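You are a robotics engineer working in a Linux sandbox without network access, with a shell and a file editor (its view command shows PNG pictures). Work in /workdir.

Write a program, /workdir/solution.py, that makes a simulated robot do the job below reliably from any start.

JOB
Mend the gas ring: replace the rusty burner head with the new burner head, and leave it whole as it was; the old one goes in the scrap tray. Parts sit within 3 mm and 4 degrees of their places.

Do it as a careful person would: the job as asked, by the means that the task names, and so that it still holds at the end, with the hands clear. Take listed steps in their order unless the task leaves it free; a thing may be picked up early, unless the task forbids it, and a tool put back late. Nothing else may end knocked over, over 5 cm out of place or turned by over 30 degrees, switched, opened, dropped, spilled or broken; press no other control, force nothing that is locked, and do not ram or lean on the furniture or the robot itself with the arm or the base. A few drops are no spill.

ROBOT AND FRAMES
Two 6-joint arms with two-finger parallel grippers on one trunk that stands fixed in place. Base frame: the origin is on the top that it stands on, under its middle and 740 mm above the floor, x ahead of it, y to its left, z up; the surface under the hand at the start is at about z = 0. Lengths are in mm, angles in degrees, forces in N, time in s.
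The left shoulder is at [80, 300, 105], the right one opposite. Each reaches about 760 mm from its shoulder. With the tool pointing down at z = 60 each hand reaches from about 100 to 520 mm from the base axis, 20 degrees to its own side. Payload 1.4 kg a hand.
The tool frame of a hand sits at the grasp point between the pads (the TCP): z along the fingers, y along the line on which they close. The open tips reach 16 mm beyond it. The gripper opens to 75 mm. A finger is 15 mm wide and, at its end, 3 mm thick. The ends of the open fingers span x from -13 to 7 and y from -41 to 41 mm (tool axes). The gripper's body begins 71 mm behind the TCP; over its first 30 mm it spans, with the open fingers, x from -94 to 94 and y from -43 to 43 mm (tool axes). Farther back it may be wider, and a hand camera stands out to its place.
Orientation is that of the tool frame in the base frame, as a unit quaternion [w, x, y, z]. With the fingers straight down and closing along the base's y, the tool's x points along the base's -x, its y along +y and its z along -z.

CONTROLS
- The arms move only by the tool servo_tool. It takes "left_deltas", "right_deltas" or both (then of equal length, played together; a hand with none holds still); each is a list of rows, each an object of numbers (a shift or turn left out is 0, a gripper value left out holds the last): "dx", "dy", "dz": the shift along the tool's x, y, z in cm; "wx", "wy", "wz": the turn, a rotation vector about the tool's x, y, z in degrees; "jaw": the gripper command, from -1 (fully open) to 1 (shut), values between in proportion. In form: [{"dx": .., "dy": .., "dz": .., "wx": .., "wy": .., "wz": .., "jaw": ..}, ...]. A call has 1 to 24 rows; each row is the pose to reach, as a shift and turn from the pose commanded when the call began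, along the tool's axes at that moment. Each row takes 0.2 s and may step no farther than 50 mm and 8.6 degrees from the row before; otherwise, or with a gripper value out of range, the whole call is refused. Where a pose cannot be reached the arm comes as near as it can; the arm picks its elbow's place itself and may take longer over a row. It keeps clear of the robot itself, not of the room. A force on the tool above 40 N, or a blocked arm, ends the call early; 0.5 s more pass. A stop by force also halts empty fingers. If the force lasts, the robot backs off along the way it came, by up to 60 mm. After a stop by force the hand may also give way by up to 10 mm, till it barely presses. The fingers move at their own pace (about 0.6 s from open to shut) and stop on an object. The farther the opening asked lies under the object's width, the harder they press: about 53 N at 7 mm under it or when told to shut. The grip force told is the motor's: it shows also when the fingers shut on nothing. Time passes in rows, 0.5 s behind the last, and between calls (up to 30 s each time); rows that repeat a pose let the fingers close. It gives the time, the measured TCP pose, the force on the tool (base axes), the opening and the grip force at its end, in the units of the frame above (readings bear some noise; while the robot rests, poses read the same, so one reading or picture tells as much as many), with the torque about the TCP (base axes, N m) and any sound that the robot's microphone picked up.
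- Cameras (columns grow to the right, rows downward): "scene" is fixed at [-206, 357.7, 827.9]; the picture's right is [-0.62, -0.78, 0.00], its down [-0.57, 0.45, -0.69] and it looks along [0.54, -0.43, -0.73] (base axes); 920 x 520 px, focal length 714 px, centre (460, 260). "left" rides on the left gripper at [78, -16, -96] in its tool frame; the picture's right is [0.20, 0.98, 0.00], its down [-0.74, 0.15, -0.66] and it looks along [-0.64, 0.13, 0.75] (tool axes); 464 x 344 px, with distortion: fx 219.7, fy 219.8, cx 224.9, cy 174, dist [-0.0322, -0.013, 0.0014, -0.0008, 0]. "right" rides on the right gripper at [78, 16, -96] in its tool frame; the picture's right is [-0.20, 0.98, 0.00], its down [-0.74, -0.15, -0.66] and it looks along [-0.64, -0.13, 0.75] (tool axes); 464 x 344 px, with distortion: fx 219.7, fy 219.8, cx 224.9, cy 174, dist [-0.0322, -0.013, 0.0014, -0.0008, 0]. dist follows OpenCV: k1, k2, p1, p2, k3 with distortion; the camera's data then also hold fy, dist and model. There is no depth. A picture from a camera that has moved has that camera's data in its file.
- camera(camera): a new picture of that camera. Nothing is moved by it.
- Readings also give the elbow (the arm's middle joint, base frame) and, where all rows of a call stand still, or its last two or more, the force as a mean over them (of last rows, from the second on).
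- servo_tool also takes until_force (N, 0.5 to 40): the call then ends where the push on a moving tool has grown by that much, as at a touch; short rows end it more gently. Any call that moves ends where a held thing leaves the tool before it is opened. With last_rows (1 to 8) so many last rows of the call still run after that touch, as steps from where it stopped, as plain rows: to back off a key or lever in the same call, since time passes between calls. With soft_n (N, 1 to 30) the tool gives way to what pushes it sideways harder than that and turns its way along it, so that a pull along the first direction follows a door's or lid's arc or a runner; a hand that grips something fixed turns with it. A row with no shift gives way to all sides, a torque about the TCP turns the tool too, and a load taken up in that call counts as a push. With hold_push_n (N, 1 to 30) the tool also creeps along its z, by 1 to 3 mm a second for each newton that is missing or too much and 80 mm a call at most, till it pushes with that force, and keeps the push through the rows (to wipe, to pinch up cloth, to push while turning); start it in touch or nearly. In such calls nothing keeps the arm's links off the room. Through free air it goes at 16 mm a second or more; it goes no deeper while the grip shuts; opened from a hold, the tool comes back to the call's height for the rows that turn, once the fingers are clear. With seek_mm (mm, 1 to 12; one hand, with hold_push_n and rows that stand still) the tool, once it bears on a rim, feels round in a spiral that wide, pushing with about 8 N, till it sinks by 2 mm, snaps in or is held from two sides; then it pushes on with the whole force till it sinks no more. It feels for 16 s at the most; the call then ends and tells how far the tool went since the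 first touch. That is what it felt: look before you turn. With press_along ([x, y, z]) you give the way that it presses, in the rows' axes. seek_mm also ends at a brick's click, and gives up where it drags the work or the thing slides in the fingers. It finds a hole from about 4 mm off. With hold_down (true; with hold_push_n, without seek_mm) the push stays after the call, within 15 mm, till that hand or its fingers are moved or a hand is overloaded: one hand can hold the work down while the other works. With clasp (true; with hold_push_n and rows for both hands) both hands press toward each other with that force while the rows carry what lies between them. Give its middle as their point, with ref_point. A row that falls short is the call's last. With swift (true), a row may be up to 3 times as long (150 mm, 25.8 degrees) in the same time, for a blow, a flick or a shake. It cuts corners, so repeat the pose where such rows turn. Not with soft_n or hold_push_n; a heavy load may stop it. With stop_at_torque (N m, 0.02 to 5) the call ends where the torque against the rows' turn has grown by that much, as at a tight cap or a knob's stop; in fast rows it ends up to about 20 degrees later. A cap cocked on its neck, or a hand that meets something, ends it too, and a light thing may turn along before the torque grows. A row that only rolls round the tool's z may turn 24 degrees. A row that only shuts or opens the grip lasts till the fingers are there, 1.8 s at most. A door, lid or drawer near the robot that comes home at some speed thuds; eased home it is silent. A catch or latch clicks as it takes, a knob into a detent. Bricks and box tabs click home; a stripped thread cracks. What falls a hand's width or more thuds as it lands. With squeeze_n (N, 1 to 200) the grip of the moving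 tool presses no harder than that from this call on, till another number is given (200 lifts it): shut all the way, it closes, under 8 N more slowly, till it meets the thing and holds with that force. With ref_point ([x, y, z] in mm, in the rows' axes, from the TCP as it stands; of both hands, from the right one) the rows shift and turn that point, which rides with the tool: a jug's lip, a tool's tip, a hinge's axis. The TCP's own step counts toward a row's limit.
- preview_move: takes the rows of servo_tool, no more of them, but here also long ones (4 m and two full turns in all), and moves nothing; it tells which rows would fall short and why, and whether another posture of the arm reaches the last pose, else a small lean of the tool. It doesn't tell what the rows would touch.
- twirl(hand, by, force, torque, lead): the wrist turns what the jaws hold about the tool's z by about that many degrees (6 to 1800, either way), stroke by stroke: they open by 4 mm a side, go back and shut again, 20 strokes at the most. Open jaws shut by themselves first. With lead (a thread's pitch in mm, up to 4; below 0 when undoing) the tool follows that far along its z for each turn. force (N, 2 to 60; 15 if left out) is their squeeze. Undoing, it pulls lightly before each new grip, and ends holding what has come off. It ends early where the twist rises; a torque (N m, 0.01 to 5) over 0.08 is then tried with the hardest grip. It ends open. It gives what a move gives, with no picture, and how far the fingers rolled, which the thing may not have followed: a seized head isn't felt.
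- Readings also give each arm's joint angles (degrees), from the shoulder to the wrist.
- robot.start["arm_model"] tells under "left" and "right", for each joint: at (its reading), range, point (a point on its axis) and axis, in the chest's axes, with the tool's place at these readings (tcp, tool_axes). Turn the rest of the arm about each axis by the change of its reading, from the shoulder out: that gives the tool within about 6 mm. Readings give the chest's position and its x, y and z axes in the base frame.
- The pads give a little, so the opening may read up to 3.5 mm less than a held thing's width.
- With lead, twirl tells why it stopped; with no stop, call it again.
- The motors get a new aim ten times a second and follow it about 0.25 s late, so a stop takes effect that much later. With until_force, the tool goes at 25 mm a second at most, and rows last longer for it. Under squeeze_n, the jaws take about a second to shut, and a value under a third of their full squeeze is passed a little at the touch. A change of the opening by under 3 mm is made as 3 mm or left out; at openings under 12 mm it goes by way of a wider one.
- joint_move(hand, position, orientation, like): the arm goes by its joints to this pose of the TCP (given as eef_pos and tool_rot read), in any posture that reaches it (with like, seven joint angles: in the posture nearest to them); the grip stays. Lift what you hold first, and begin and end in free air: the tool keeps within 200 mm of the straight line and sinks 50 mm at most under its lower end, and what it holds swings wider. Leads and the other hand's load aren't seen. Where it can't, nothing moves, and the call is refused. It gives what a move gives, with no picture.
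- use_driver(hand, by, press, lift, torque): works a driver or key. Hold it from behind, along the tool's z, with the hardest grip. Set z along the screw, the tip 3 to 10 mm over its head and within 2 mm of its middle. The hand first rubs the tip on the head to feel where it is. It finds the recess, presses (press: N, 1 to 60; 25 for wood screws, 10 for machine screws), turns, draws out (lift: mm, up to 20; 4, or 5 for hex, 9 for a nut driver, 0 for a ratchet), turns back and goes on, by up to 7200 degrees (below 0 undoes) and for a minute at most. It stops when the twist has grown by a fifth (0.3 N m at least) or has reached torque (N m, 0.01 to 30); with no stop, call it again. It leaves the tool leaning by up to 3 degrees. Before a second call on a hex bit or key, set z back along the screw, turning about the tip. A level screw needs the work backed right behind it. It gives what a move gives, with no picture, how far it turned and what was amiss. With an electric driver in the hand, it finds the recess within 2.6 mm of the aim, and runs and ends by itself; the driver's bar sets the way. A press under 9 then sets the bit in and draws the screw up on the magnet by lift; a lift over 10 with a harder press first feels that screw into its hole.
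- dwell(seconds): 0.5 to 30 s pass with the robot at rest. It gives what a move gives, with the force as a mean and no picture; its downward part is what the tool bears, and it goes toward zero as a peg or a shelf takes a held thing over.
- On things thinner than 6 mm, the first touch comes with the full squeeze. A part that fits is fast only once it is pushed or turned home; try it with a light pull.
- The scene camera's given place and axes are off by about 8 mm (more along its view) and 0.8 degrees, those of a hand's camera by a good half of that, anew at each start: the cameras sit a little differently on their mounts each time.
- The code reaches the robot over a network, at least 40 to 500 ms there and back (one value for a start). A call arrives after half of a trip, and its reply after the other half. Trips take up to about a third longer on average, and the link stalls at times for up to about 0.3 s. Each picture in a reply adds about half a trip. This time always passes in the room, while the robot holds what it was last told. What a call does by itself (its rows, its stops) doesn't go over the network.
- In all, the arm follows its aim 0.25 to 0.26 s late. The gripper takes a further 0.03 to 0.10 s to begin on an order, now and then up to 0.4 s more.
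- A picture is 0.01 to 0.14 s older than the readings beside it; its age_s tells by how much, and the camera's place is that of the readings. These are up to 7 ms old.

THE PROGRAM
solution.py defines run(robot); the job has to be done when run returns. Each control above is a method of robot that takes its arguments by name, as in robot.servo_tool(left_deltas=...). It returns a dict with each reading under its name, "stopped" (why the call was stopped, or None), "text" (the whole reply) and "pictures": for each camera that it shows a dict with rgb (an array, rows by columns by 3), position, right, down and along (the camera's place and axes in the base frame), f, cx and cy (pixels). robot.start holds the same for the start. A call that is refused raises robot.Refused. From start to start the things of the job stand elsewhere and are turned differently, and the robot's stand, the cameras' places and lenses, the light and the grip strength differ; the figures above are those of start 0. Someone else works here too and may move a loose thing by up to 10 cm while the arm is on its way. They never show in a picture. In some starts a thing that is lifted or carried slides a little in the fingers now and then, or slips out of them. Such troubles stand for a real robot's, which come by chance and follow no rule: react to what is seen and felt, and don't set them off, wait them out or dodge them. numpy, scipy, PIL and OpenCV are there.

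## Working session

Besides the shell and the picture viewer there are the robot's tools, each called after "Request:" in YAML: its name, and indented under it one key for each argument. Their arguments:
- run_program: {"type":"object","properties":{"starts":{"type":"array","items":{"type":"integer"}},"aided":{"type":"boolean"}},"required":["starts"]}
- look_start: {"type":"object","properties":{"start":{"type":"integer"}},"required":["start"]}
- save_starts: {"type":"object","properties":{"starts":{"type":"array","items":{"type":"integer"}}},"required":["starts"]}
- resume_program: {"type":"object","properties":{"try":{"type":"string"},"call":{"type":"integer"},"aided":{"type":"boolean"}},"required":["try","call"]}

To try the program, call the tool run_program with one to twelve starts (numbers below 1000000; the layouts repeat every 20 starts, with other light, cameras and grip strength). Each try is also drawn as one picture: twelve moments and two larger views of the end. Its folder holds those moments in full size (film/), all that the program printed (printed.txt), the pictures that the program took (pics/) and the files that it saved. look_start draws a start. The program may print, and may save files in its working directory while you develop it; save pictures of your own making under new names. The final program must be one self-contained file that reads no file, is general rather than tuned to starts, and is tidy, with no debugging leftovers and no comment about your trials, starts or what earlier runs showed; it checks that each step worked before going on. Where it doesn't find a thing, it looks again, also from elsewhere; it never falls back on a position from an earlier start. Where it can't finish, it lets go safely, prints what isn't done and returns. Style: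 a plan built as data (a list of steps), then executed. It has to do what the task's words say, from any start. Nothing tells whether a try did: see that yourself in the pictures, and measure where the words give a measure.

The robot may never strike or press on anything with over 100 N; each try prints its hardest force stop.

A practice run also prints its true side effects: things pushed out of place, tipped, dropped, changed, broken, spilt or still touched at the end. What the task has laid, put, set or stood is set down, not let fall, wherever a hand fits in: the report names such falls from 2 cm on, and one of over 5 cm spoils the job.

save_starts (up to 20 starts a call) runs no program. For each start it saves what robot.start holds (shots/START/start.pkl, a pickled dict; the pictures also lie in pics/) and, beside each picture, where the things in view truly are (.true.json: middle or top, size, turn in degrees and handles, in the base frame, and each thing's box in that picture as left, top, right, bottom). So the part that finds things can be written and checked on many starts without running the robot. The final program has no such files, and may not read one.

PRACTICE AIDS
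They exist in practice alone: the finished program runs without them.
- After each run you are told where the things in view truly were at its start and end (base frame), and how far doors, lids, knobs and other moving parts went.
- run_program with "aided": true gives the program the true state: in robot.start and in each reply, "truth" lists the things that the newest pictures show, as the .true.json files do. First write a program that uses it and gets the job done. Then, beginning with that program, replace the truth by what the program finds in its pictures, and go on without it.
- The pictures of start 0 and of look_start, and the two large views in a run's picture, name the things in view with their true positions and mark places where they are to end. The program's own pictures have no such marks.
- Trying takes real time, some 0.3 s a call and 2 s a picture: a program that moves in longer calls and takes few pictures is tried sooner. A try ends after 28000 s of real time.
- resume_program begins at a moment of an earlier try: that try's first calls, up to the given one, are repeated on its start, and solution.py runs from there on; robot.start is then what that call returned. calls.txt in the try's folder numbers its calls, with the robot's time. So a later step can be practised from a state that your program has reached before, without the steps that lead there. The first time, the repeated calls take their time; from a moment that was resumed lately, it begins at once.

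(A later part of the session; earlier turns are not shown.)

View /tmp/m0.png

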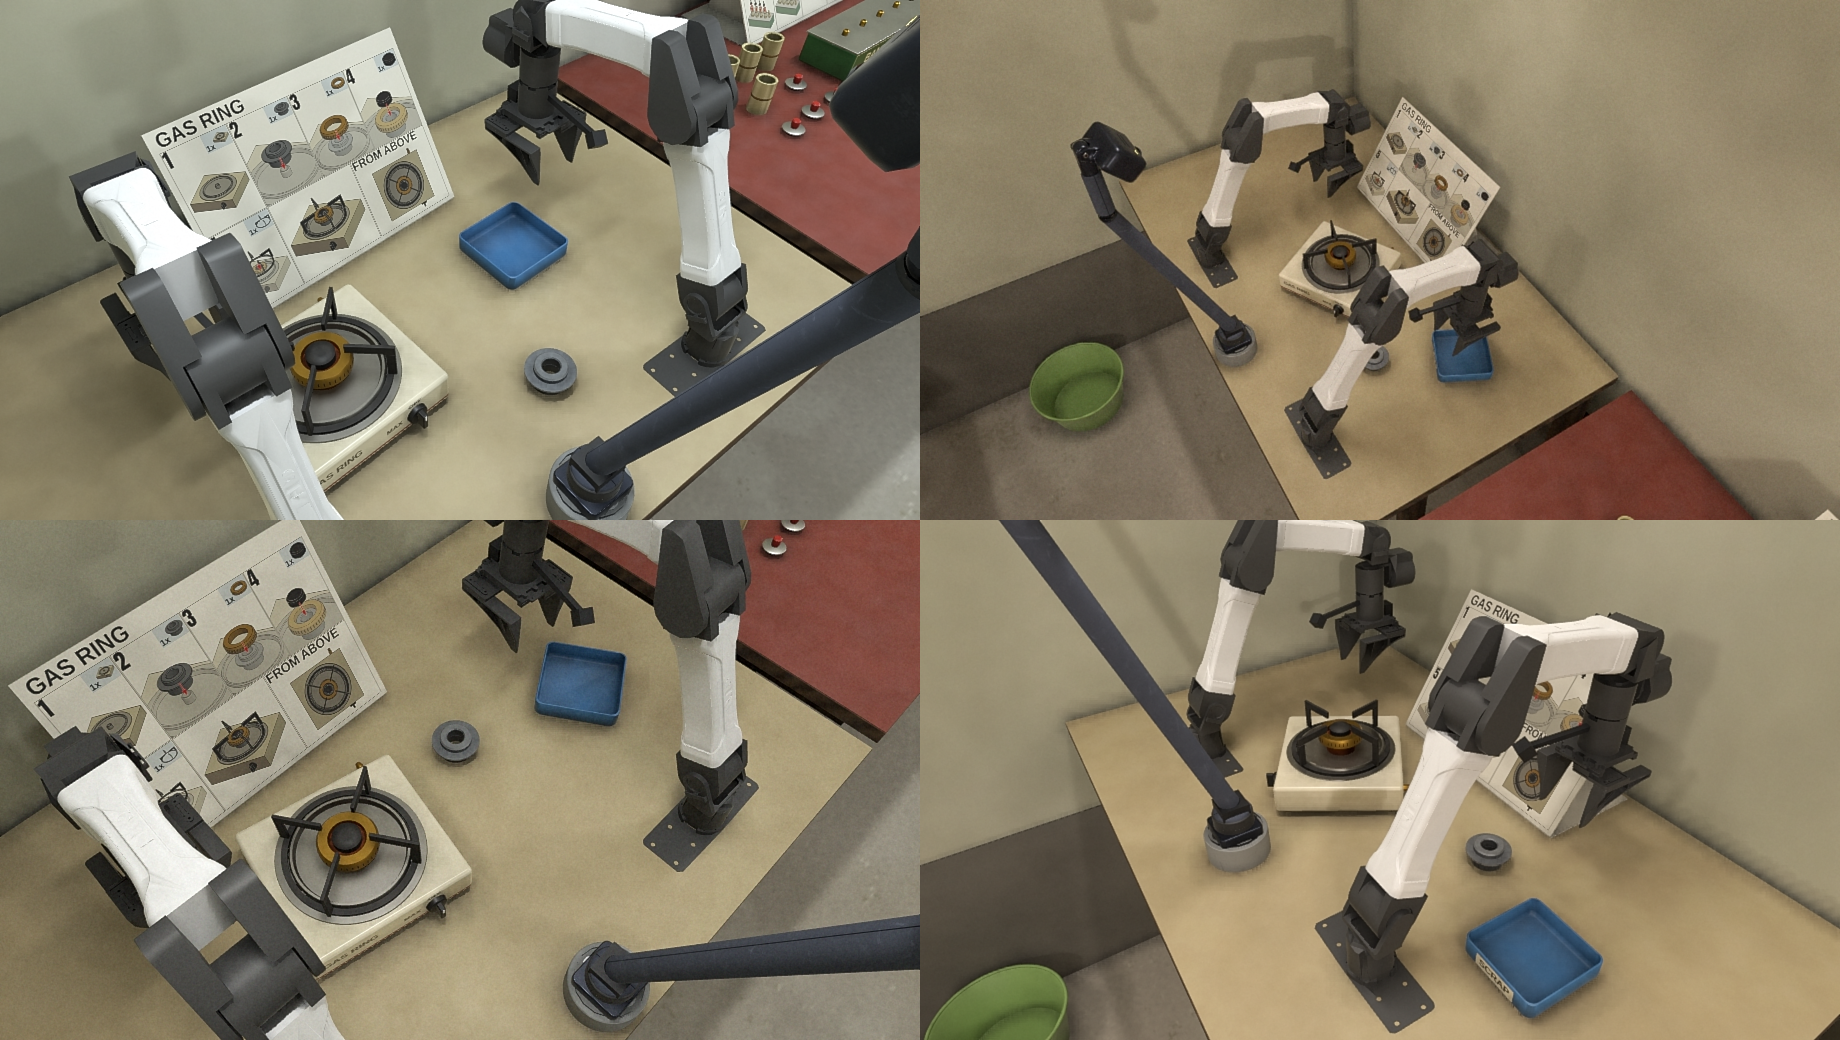

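View /tmp/m1.png

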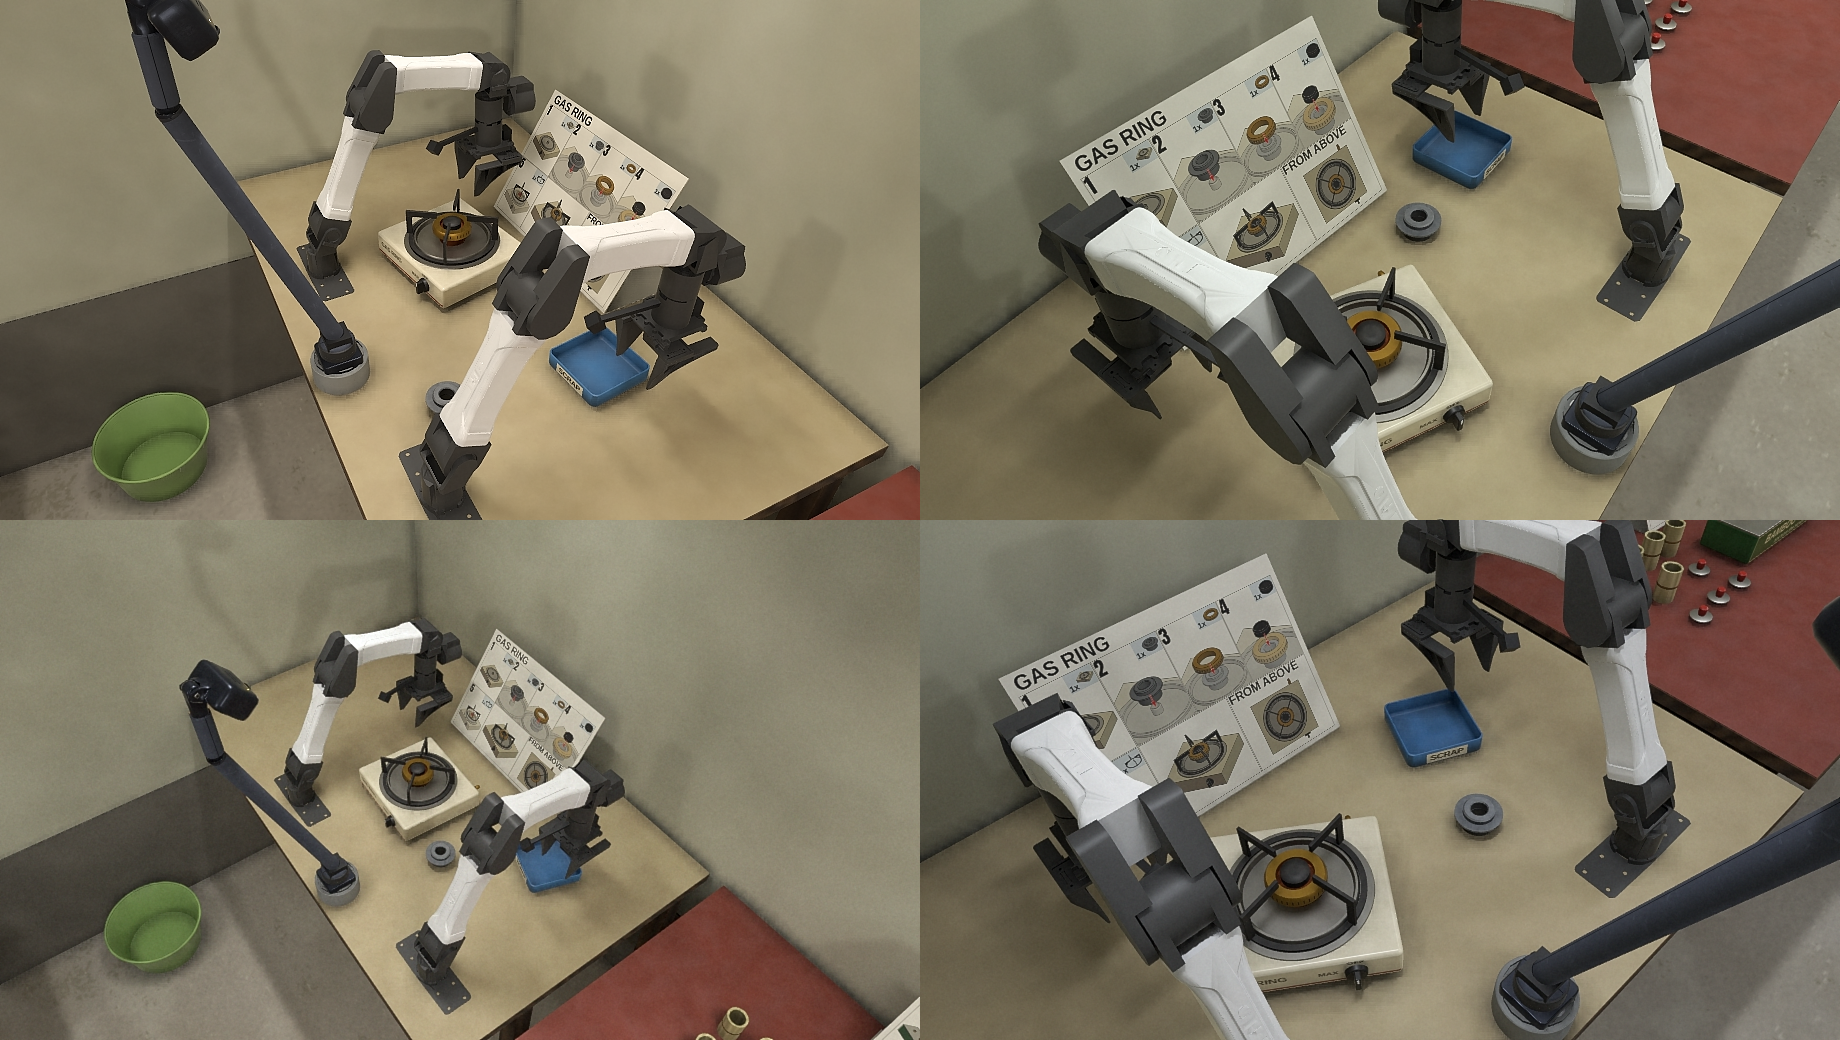

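View /tmp/m2.png

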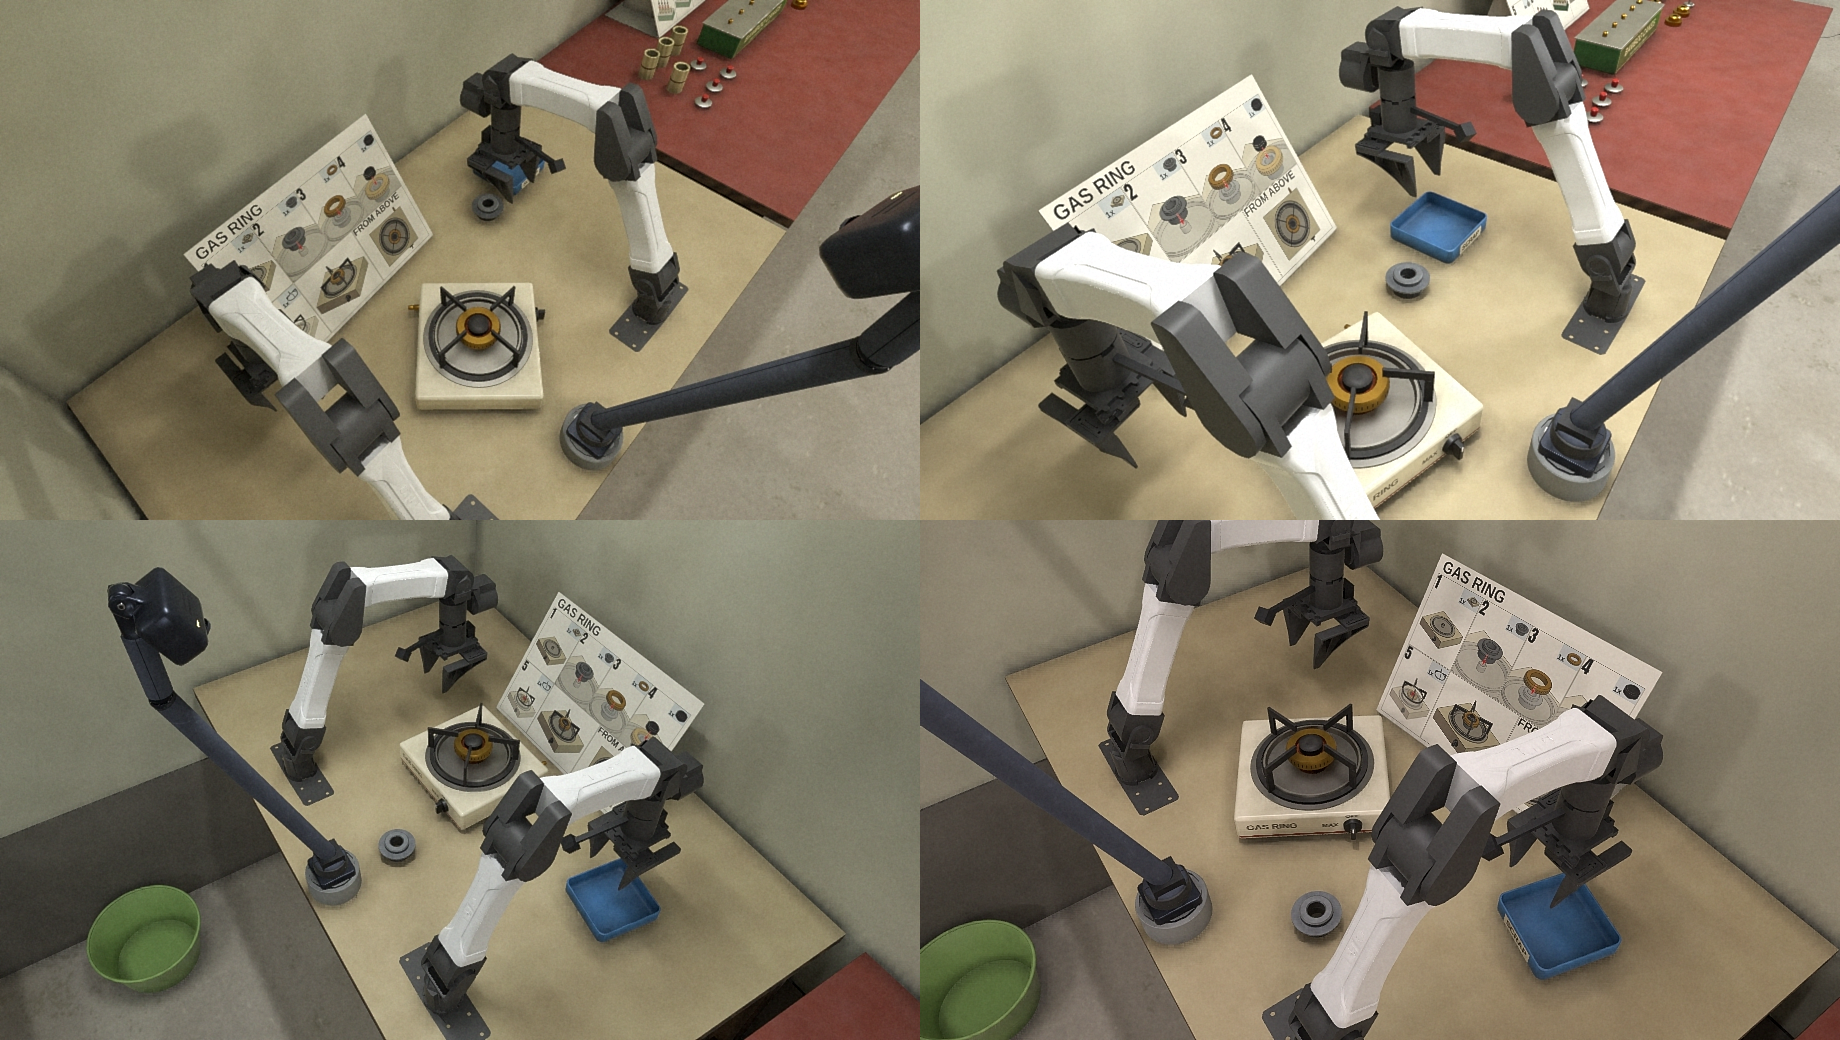

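View /tmp/m3.png

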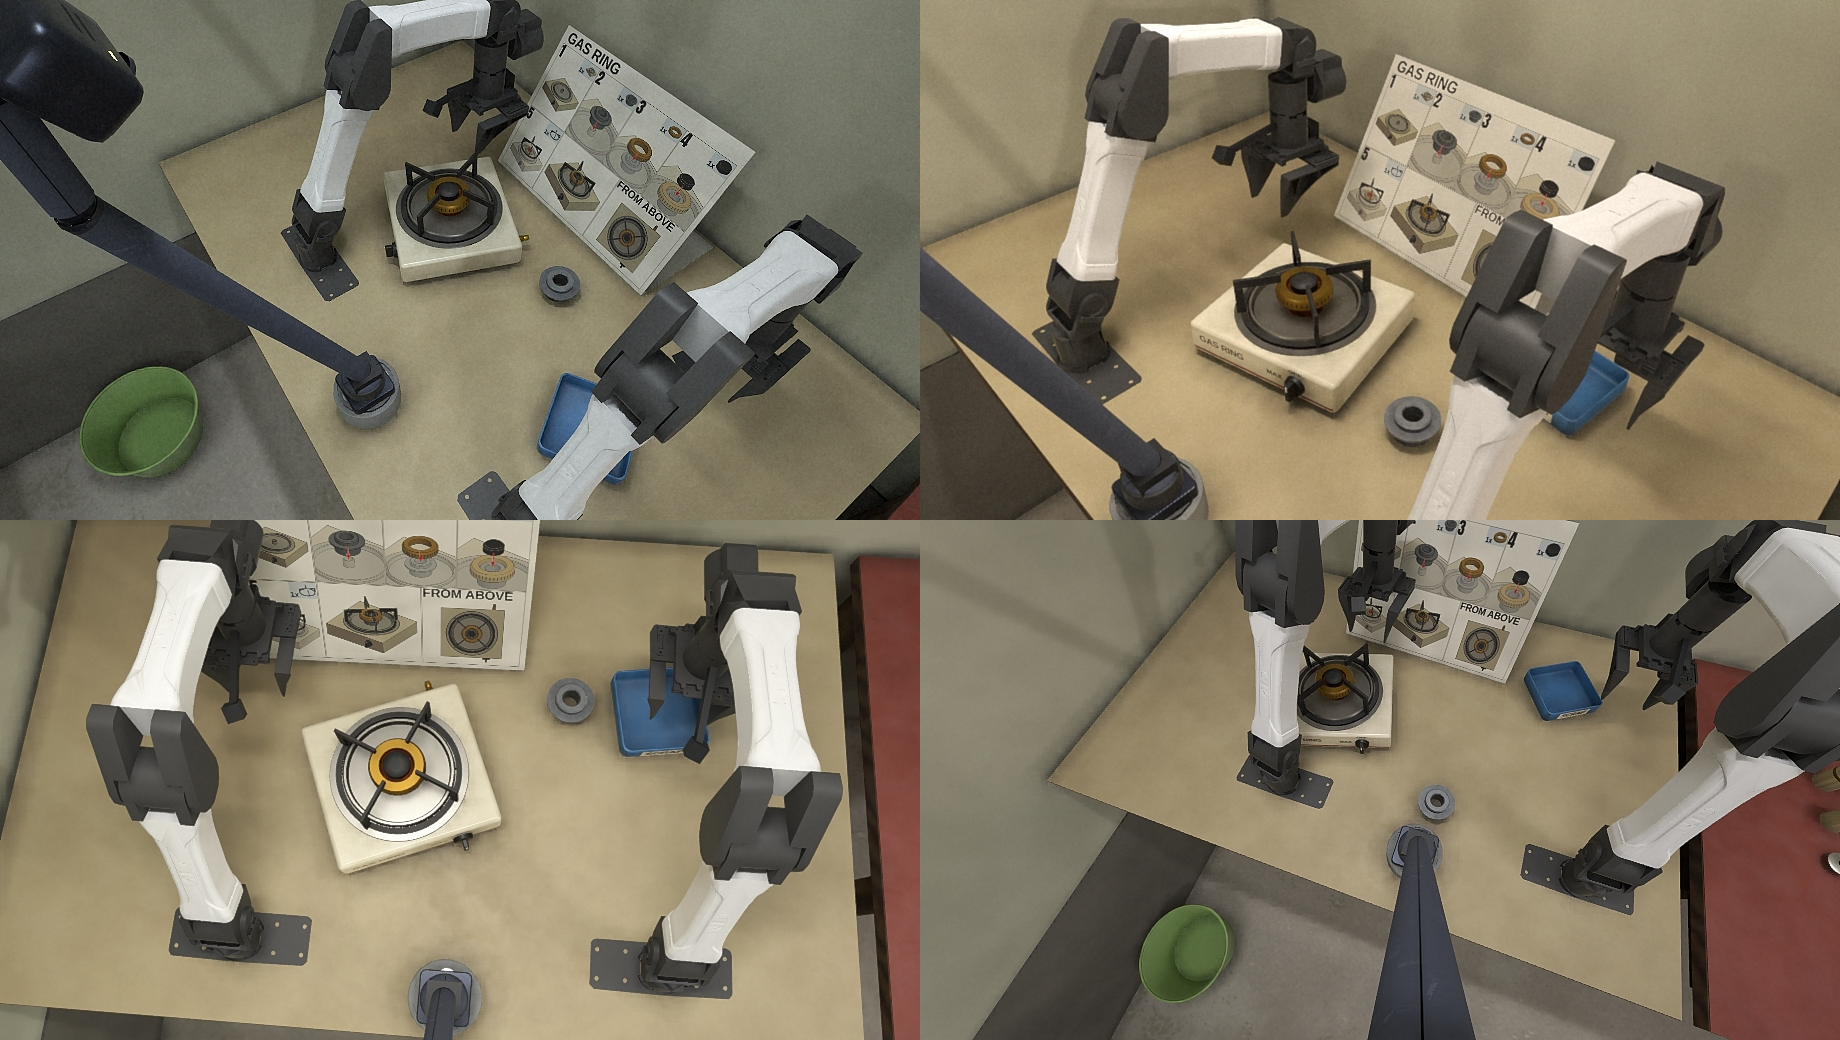

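View /tmp/m4.png

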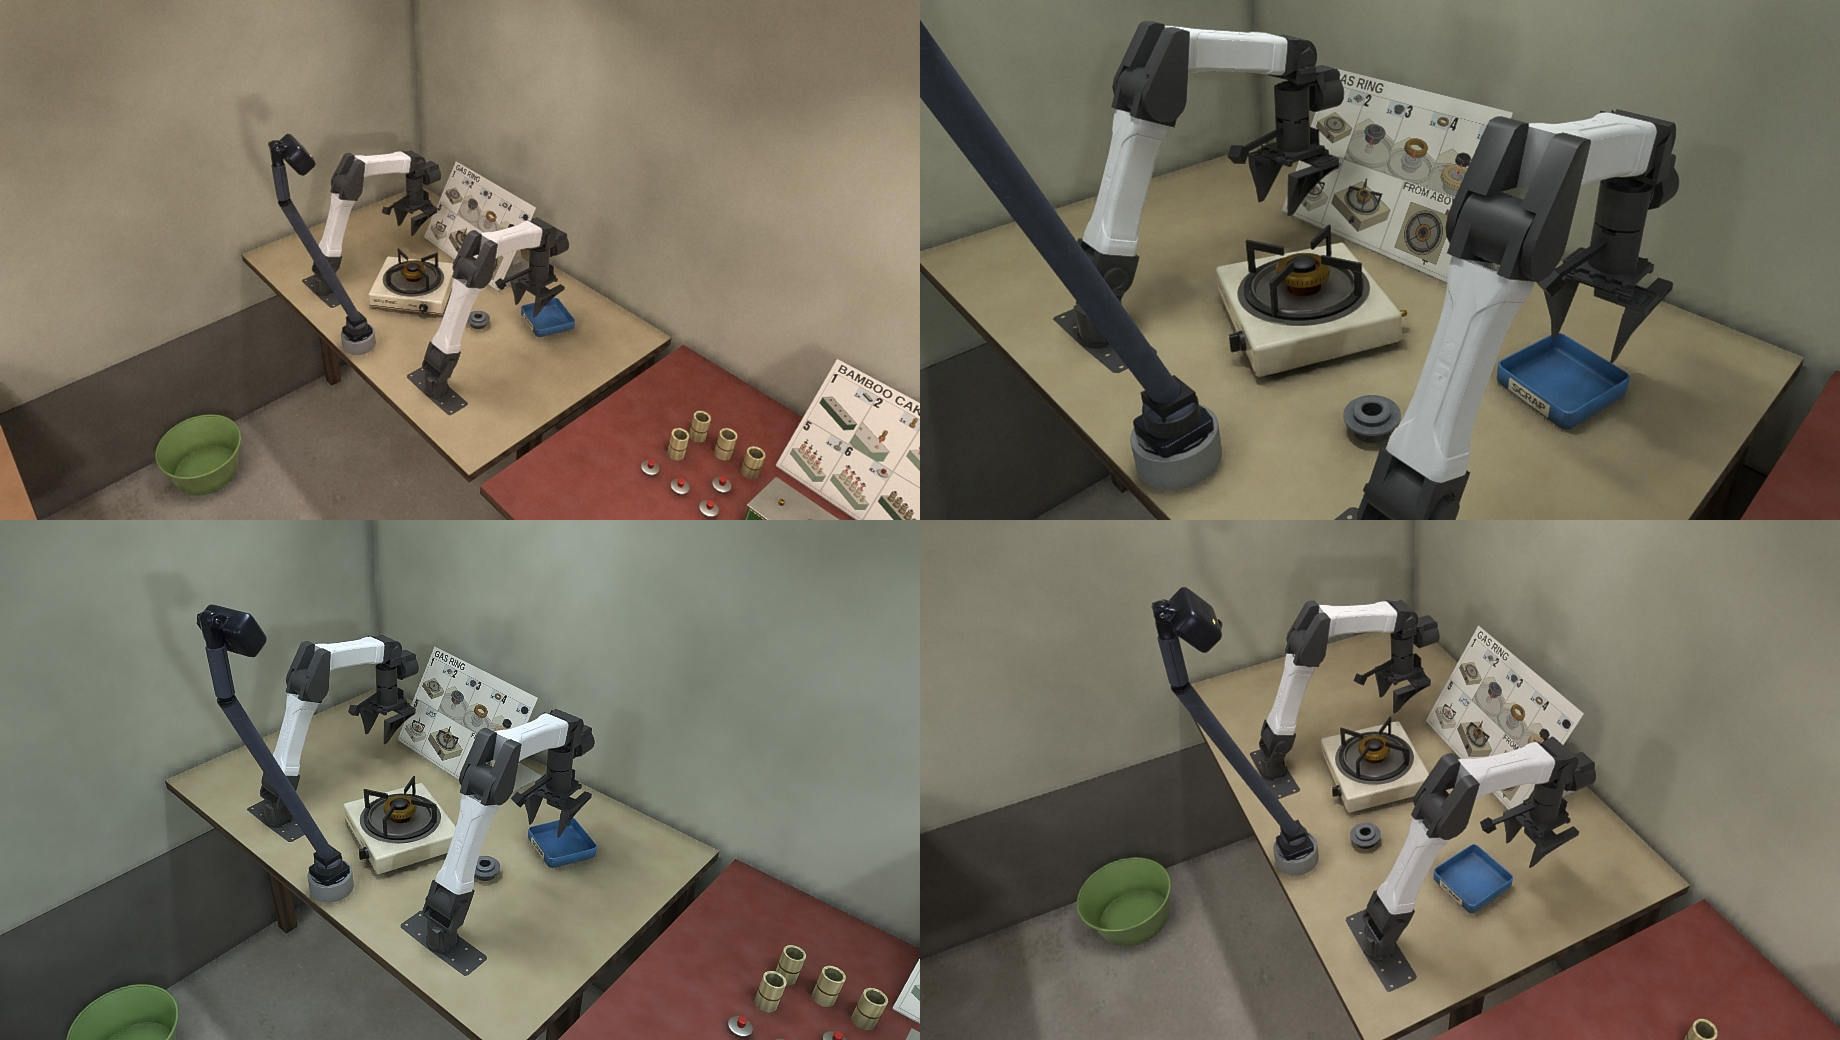

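```bash
cd /workdir; mkdir -p tools; cat > tools/common.py <<'E'
import pickle, json, numpy as np, cv2
from PIL import Image
def load(s):
    return pickle.load(open(f'/workdir/shots/{s}/start.pkl','rb'))
def truth(s):
    d=json.load(open(f'/workdir/shots/{s}/pics/000_scene.true.json'))
    return {t['name']:t for t in d['things'] if 'centre' in t}
def proj(p,P):
    P=np.asarray(P,float); d=P-np.array(p['position'])
    z=d@np.array(p['along']); x=d@np.array(p['right'])/z; y=d@np.array(p['down'])/z
    if 'dist' in p:
        k1,k2,p1,p2,k3=p['dist']; r2=x*x+y*y; g=1+k1*r2+k2*r2*r2+k3*r2**3
        x,y=x*g+2*p1*x*y+p2*(r2+2*x*x), y*g+p1*(r2+2*y*y)+2*p2*x*y
    return np.stack([p['cx']+p['f']*x,p['cy']+p.get('fy',p['f'])*y],-1)
E
python - <<'E'
import sys; sys.path.insert(0,'tools')
from common import *
im=Image.open('shots/0/pics/000_scene.png').crop((140,20,460,310)).resize((1280,1160),Image.LANCZOS); im.save('/tmp/a.png')
W=Image.new('RGB',(1800,1000))
for i,s in enumerate([14,17,13,11,2,3]):
    d=load(s);t=truth(s);p=d['pictures']['scene']
    c=proj(p,t['flame ring']['centre']); dist=np.linalg.norm(np.array(t['flame ring']['centre'])-p['position']); r=120*p['f']/dist
    W.paste(Image.fromarray(p['rgb']).crop((int(c[0]-r),int(c[1]-r*5/6),int(c[0]+r),int(c[1]+r*5/6))).resize((600,500),Image.LANCZOS),((i%3)*600,(i//3)*500))
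W.save('/tmp/b.png')
for s in range(20):
    d=load(s);p=d['pictures']['scene'];print(s,p['position'],p['f'],p.get('dist'),d['left_eef_pos'],d['right_eef_pos'],d['pictures']['left']['f'],d['arm_model']['left']['point'][0],d['chest position'])
E
```

```text
0 [-206.   357.7  827.9] 714.3 None [397.4, 296.6, 118.9] [396.4, -296.9, 123.3] 219.7 [60.0, 300.0, -40.9] [0.0, -0.0, 105.1]
1 [-207.8 -995.6 1459.4] 714.3 None [397.4, 296.9, 111.9] [398.1, -296.7, 118.9] 219.7 [60.0, 300.0, -40.9] [-0.2, -0.2, 105.1]
2 [-39.8 290.6 898.9] 714.3 None [394.0, 297.0, 120.6] [399.2, -296.5, 126.5] 219.7 [60.0, 300.0, -40.9] [-0.0, 0.0, 104.9]
3 [-191.2 -713.2  666.9] 601.5 None [396.8, 296.9, 113.4] [398.0, -297.2, 119.7] 219.7 [60.0, 300.0, -40.9] [0.0, 0.1, 105.1]
4 [-182.2 -879.5  950.7] 714.3 None [396.9, 296.6, 127.4] [397.1, -296.9, 123.5] 219.7 [60.0, 300.0, -40.9] [0.1, 0.0, 105.0]
5 [-41.4 477.8 852. ] 714.3 None [399.1, 297.1, 117.7] [397.9, -296.9, 119.6] 219.7 [60.0, 300.0, -40.9] [-0.2, -0.1, 105.0]
6 [-316.4 -896.5 1432.8] 714.3 None [398.1, 297.0, 113.1] [397.6, -297.0, 120.1] 219.7 [60.0, 300.0, -40.9] [0.1, -0.2, 105.0]
7 [-157.4  379.6  854.5] 714.3 None [396.9, 296.7, 114.2] [398.0, -297.0, 119.9] 219.7 [60.0, 300.0, -40.9] [0.1, 0.0, 105.0]
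8 [-54.5 374.6 956.3] 555.2 None [396.6, 297.3, 112.2] [398.3, -296.9, 118.7] 219.7 [60.0, 300.0, -40.9] [-0.1, -0.1, 104.9]
9 [-68.2 524.2 758.6] 673.6 None [396.3, 296.8, 105.2] [397.8, -296.2, 118.3] 219.7 [60.0, 300.0, -40.9] [-0.1, -0.0, 105.1]
10 [-195.  -755.5 1155.7] 714.3 None [396.5, 296.9, 114.9] [395.8, -296.9, 122.2] 219.7 [60.0, 300.0, -40.9] [-0.1, -0.0, 105.0]
11 [ -69.5 -589.9  895. ] 714.3 None [398.2, 296.8, 111.7] [397.9, -296.6, 119.9] 219.7 [60.0, 300.0, -40.9] [0.0, 0.0, 104.8]
12 [ -87.6 -384.8  858.1] 573.3 None [398.2, 298.4, 126.7] [396.9, -297.2, 119.4] 219.7 [60.0, 300.0, -40.9] [0.1, -0.2, 105.2]
13 [-171.1 -486.9  727.2] 714.3 None [398.0, 296.6, 113.4] [397.4, -297.2, 120.7] 219.7 [60.0, 300.0, -40.9] [-0.1, -0.0, 104.9]
14 [  50.2  -21.6 1046.7] 714.3 None [398.5, 297.1, 113.9] [396.5, -297.0, 121.6] 219.7 [60.0, 300.0, -40.9] [0.0, -0.1, 105.0]
15 [-101.7   19.8  610.8] 311.1 None [388.9, 223.0, 125.9] [395.8, -297.1, 115.0] 219.7 [60.0, 300.0, -40.9] [-0.1, 0.0, 104.8]
16 [ -790.7 -1451.4  1402.2] 714.3 None [394.5, 297.3, 114.6] [397.6, -297.2, 121.0] 219.7 [60.0, 300.0, -40.9] [-0.1, 0.0, 104.9]
17 [-287.4 -598.4  628.1] 714.3 None [397.3, 296.8, 113.3] [397.5, -297.5, 120.0] 219.7 [60.0, 300.0, -40.9] [0.1, 0.0, 104.9]
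18 [ -663.9 -1049.   1139.6] 714.3 None [397.4, 296.7, 114.3] [396.8, -297.0, 121.1] 219.7 [60.0, 300.0, -40.9] [0.0, -0.0, 105.1]
19 [ -304.  -1048.   1289.8] 714.3 None [395.5, 296.8, 115.3] [396.6, -297.3, 121.6] 219.7 [60.0, 300.0, -40.9] [0.1, 0.1, 104.9]
```

View /tmp/a.png

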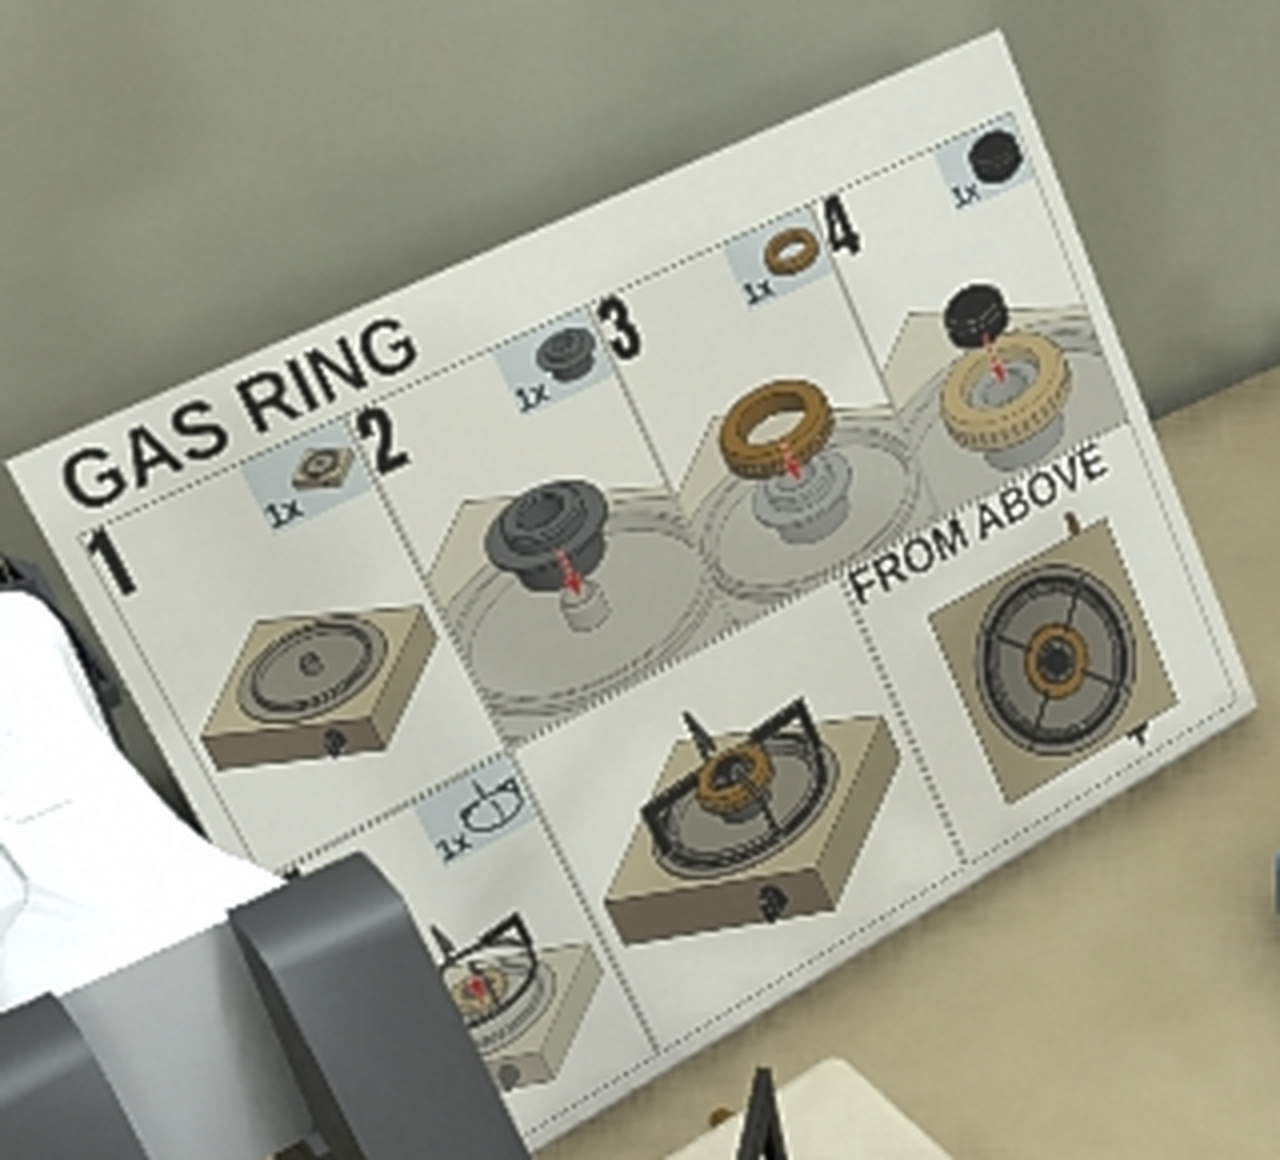

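View /tmp/b.png

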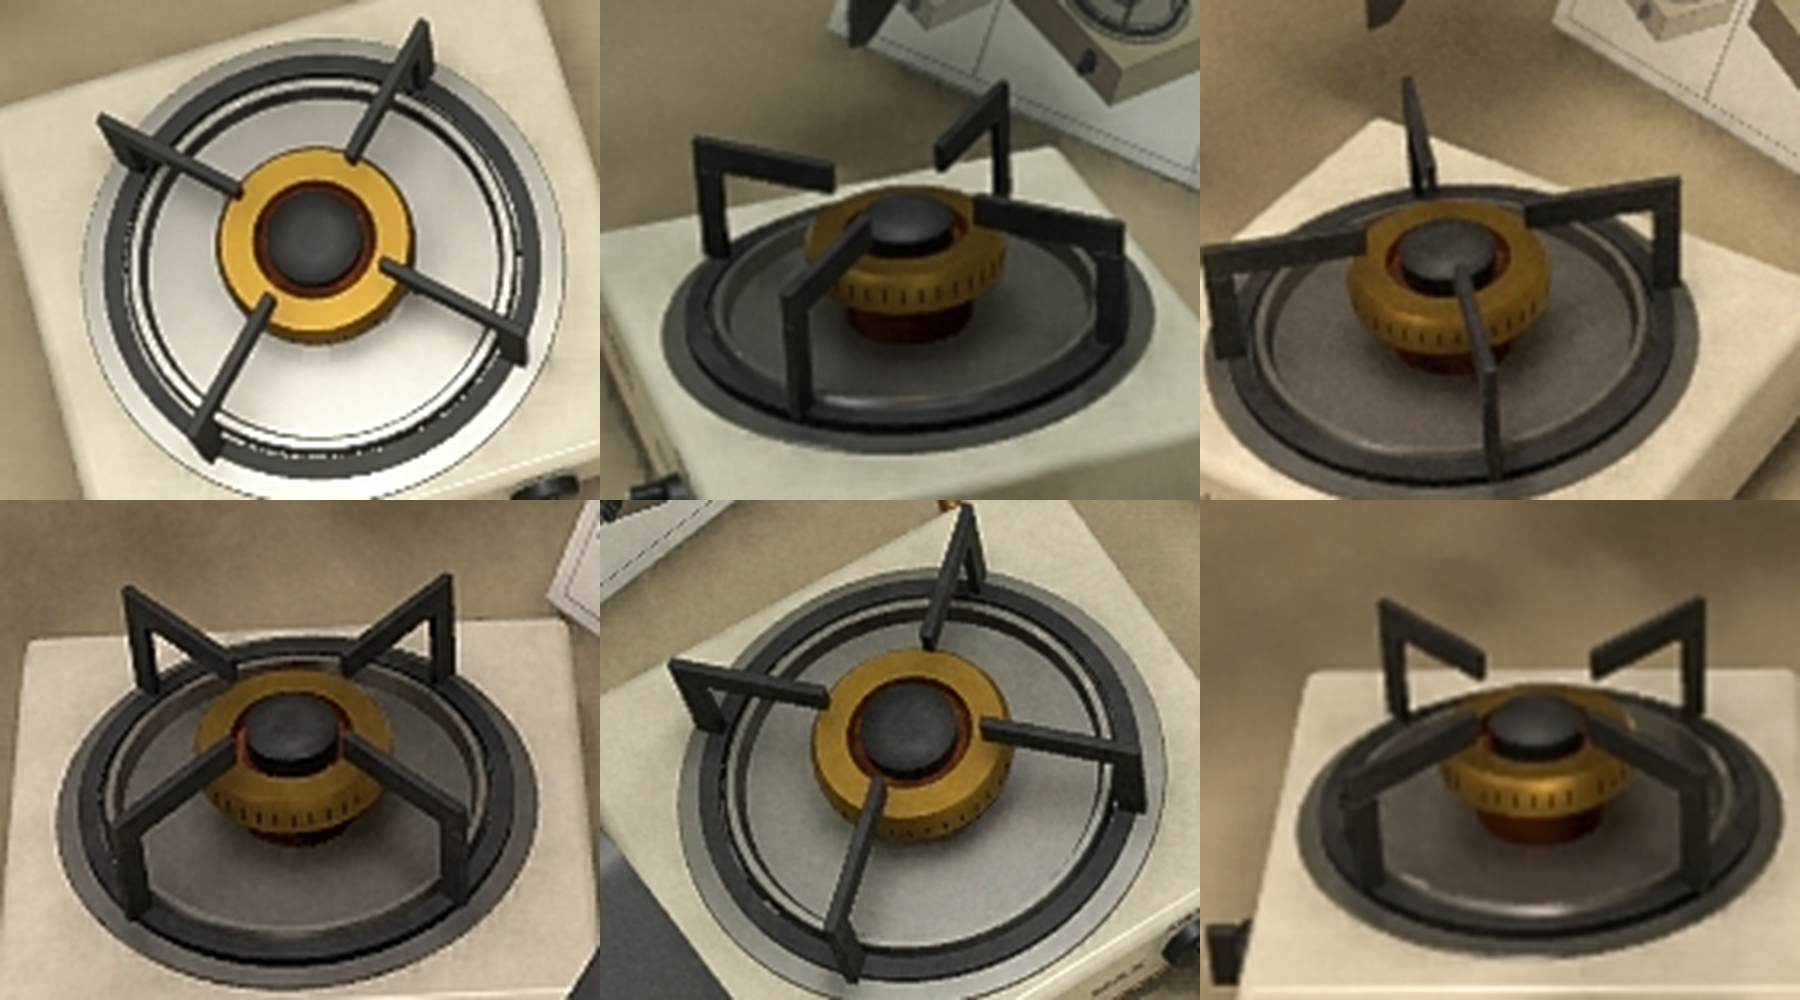

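```bash
cd /workdir; cat > tools/kin.py <<'E'
import numpy as np
from scipy.spatial.transform import Rotation as Rot
class Kin:
    def __init__(s,m,chest):
        s.idx=[i for i in range(7) if np.linalg.norm(m['axis'][i])>0.5]
        s.at=np.array(m['at'])[s.idx]; s.rng=np.array(m['range'])[s.idx]
        s.pt=np.array(m['point'])[s.idx]+chest; s.ax=np.array(m['axis'])[s.idx]; s.ax/=np.linalg.norm(s.ax,axis=1)[:,None]
        s.tcp=np.array(m['tcp'])+chest; s.R=Rot.from_matrix(np.array(m['tool_axes']).T).as_matrix()
    def fk(s,q):
        R=np.eye(3);t=np.zeros(3);P=[];A=[]
        for a,p,d in zip(s.ax,s.pt,np.radians(q-s.at)):
            P.append(R@p+t);A.append(R@a)
            r=Rot.from_rotvec(a*d).as_matrix(); t=t+R@(p-r@p); R=R@r
        return R@s.tcp+t,R@s.R,np.array(P),np.array(A)
    def ik(s,p,R,q=None):
        q=s.at.copy() if q is None else q.copy()
        for i in range(100):
            pp,RR,P,A=s.fk(q)
            e=np.r_[p-pp,200*Rot.from_matrix(R@RR.T).as_rotvec()]
            if np.linalg.norm(e)<0.05: break
            J=np.r_[np.cross(A,pp-P).T,200*A.T]
            d=np.degrees(np.linalg.solve(J.T@J+25*np.eye(6),J.T@e)); d*=min(1,15/np.abs(d).max())
            q=np.clip(q+d,s.rng[:,0],s.rng[:,1])
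        return q,np.linalg.norm(e)
def down(yaw,lean=0):
    return Rot.from_euler('z',yaw,degrees=True).as_matrix()@Rot.from_euler('y',-lean,degrees=True).as_matrix()@np.diag([-1.,1,-1])
E
python - <<'E'
import sys; sys.path.insert(0,'tools')
from common import *; from kin import *
d=load(0); K=Kin(d['arm_model']['left'],np.array(d['chest position']))
for lean in (0,15,-20,-35):
  print('lean',lean)
  for z in (10,60,100,130,160,200,250,300):
    ok=[r for r in range(40,720,10) if K.ik(np.array([60+r,300,z]),down(0,lean))[1]<0.2]
    print(z,(min(ok),max(ok)) if ok else None)
for s in range(20):
    t=truth(s); c=np.array(t['flame ring']['centre'][:2]); h=np.array(t['new burner head']['centre'][:2]); tr=np.array(t['scrap tray']['centre'][:2])
    print(s,'stove L %.0f R %.0f | head L %.0f R %.0f | tray L %.0f R %.0f'%tuple(np.linalg.norm(x-b) for x in (c,h,tr) for b in ([60,300],[60,-300])))
E
```

```text
lean 0
10 (40, 460)
60 (40, 440)
100 (40, 410)
130 (70, 370)
160 (130, 320)
200 None
250 None
300 None
lean 15
10 (40, 530)
60 (40, 510)
100 (40, 490)
130 (60, 470)
160 (80, 450)
200 (130, 400)
250 None
300 None
lean -20
10 (40, 360)
60 (40, 310)
100 (40, 250)
130 None
160 None
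200 None
250 None
300 None
lean -35
10 (40, 270)
60 (40, 210)
100 None
130 None
160 None
200 None
250 None
300 None
0 stove L 285 R 536 | head L 396 R 237 | tray L 598 R 332
1 stove L 354 R 452 | head L 540 R 230 | tray L 715 R 390
2 stove L 341 R 500 | head L 541 R 374 | tray L 703 R 276
3 stove L 281 R 429 | head L 596 R 268 | tray L 737 R 213
4 stove L 271 R 564 | head L 456 R 169 | tray L 605 R 368
5 stove L 294 R 454 | head L 557 R 352 | tray L 736 R 363
6 stove L 304 R 496 | head L 411 R 294 | tray L 653 R 381
7 stove L 292 R 489 | head L 499 R 229 | tray L 655 R 367
8 stove L 357 R 359 | head L 708 R 411 | tray L 848 R 473
9 stove L 277 R 444 | head L 542 R 315 | tray L 687 R 313
10 stove L 370 R 503 | head L 307 R 312 | tray L 705 R 356
11 stove L 308 R 459 | head L 437 R 202 | tray L 732 R 375
12 stove L 256 R 573 | head L 448 R 428 | tray L 570 R 197
13 stove L 314 R 479 | head L 474 R 295 | tray L 664 R 438
14 stove L 322 R 459 | head L 597 R 412 | tray L 701 R 379
15 stove L 212 R 596 | head L 318 R 290 | tray L 656 R 416
16 stove L 297 R 455 | head L 533 R 310 | tray L 736 R 447
17 stove L 303 R 474 | head L 451 R 218 | tray L 673 R 375
18 stove L 330 R 366 | head L 565 R 233 | tray L 726 R 421
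19 stove L 264 R 520 | head L 342 R 294 | tray L 606 R 264
```

```bash
cd /workdir; mkdir -p exp; cat > exp/base.py <<'E'
import numpy as np, pickle, time
from scipy.spatial.transform import Rotation as Rot
BASE={'left':np.array([60.,300]),'right':np.array([60.,-300])}
def down(yaw,lean=0,roll=0):
    return Rot.from_euler('ZYX',[yaw,-lean,roll],degrees=True).as_matrix()@np.diag([-1.,1,-1])
def qR(q): return Rot.from_quat([q[1],q[2],q[3],q[0]]).as_matrix()
def azim(h,p): d=np.array(p[:2])-BASE[h]; return np.degrees(np.arctan2(d[1],d[0]))
class X:
    def __init__(s,robot):
        s.r=robot; s.last=dict(robot.start); s.log=[]; s.truth=robot.start.get('truth')
    def note(s,rep,tag):
        s.last.update(rep); s.log.append((tag,rep)); return rep
    def pose(s,h): return np.array(s.last[h+'_eef_pos']),qR(s.last[h+'_tool_rot'])
    def T(s,name):
        for t in s.truth:
            if t['name']==name and 'centre' in t: return t
    def go(s,h,p,R=None,jaw=None,step=25,ast=6,hold=1,tag='go',**kw):
        p0,R0=s.pose(h); R=R0 if R is None else R
        d=R0.T@(np.array(p,float)-p0); w=Rot.from_matrix(R0.T@R).as_rotvec(degrees=True)
        n=int(max(1,np.ceil(np.linalg.norm(d)/step),np.ceil(np.linalg.norm(w)/ast)))
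        if n+hold>24:
            s.go(h,(p0+p)/2,R0@Rot.from_rotvec(w/2,degrees=True).as_matrix(),jaw,step,ast,0,**kw); return s.go(h,p,R,jaw,step,ast,hold,tag,**kw)
        rows=[]
        for f in list(np.arange(1,n+1)/n)+[1]*hold:
            r=dict(zip(('dx','dy','dz','wx','wy','wz'),map(float,np.r_[d*f/10,w*f])))
            if jaw is not None: r['jaw']=jaw
            rows.append(r)
        rep=s.note(s.r.servo_tool(**{h+'_deltas':rows},**kw),tag)
        p1,R1=s.pose(h)
        print(tag,h,'t',rep['clock'],'to',np.round(p,1),'err',np.round(p1-p,1),np.round(Rot.from_matrix(R1@R.T).as_rotvec(degrees=True),1),'F',rep[h+'_force'],'gap',rep[h+'_finger_gap'],rep[h+'_grip_force'],rep['stopped'])
        return rep
    def jaw(s,h,j,**kw):
        rep=s.note(s.r.servo_tool(**{h+'_deltas':[{'jaw':j}]*3},**kw),'jaw'); print('jaw',j,rep[h+'_finger_gap'],rep[h+'_grip_force']); return rep
    def pic(s,c,tag='pic'):
        rep=s.note(s.r.camera(camera=c),tag); return rep['pictures'][c]
    def save(s): pickle.dump(s.log,open('log.pkl','wb'))
E
cat exp/base.py > solution.py; cat >> solution.py <<'E'
def run(robot):
    x=X(robot); print(robot.start.keys()); print(dir(robot))
    c=np.array(x.T('flame ring')['centre']); h='left'; a=azim(h,c)
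    u=np.array([np.cos(np.radians(a)),np.sin(np.radians(a)),0]); v=np.array([-u[1],u[0],0]); Z=np.array([0,0,1.]); c0=c*[1,1,0]
    rep=x.go(h,x.pose(h)[0]+[-30,0,50],down(0,12)); print(rep['text']); print(rep.keys(), rep.get('pictures',{}).keys())
    for du,dv,z,yaw,lean in [(0,0,165,0,5),(0,0,165,0,5),(-40,0,160,0,0),(0,0,170,0,15),(0,0,220,0,25),(-80,0,155,0,0),(0,0,165,60,8),(0,0,165,-60,8),(-30,0,150,0,0)]:
        R=down(a,lean)@Rot.from_euler('z',yaw,degrees=True).as_matrix()
        x.go(h,c0+du*u+dv*v+z*Z,R); x.pic(h)
    rep=x.note(robot.camera(camera='scene'),'s'); print(rep['text']); print(rep.keys())
    for j in (-0.5,0,0.5,1,-1):
        x.jaw(h,j); x.pic(h)
    h='right'; c=np.array(x.T('new burner head')['centre']); a=azim(h,c); c0=c*[1,1,0]
    u=np.array([np.cos(np.radians(a)),np.sin(np.radians(a)),0])
    for du,z,lean in [(0,120,0),(0,70,0),(-50,60,0),(-60,30,15)]:
        x.go(h,c0+du*u+z*Z,down(a,lean)); x.pic(h)
    print(robot.preview_move(right_deltas=[{'dz':-30}]))
    x.save()
E
```

```text
(no output)
```

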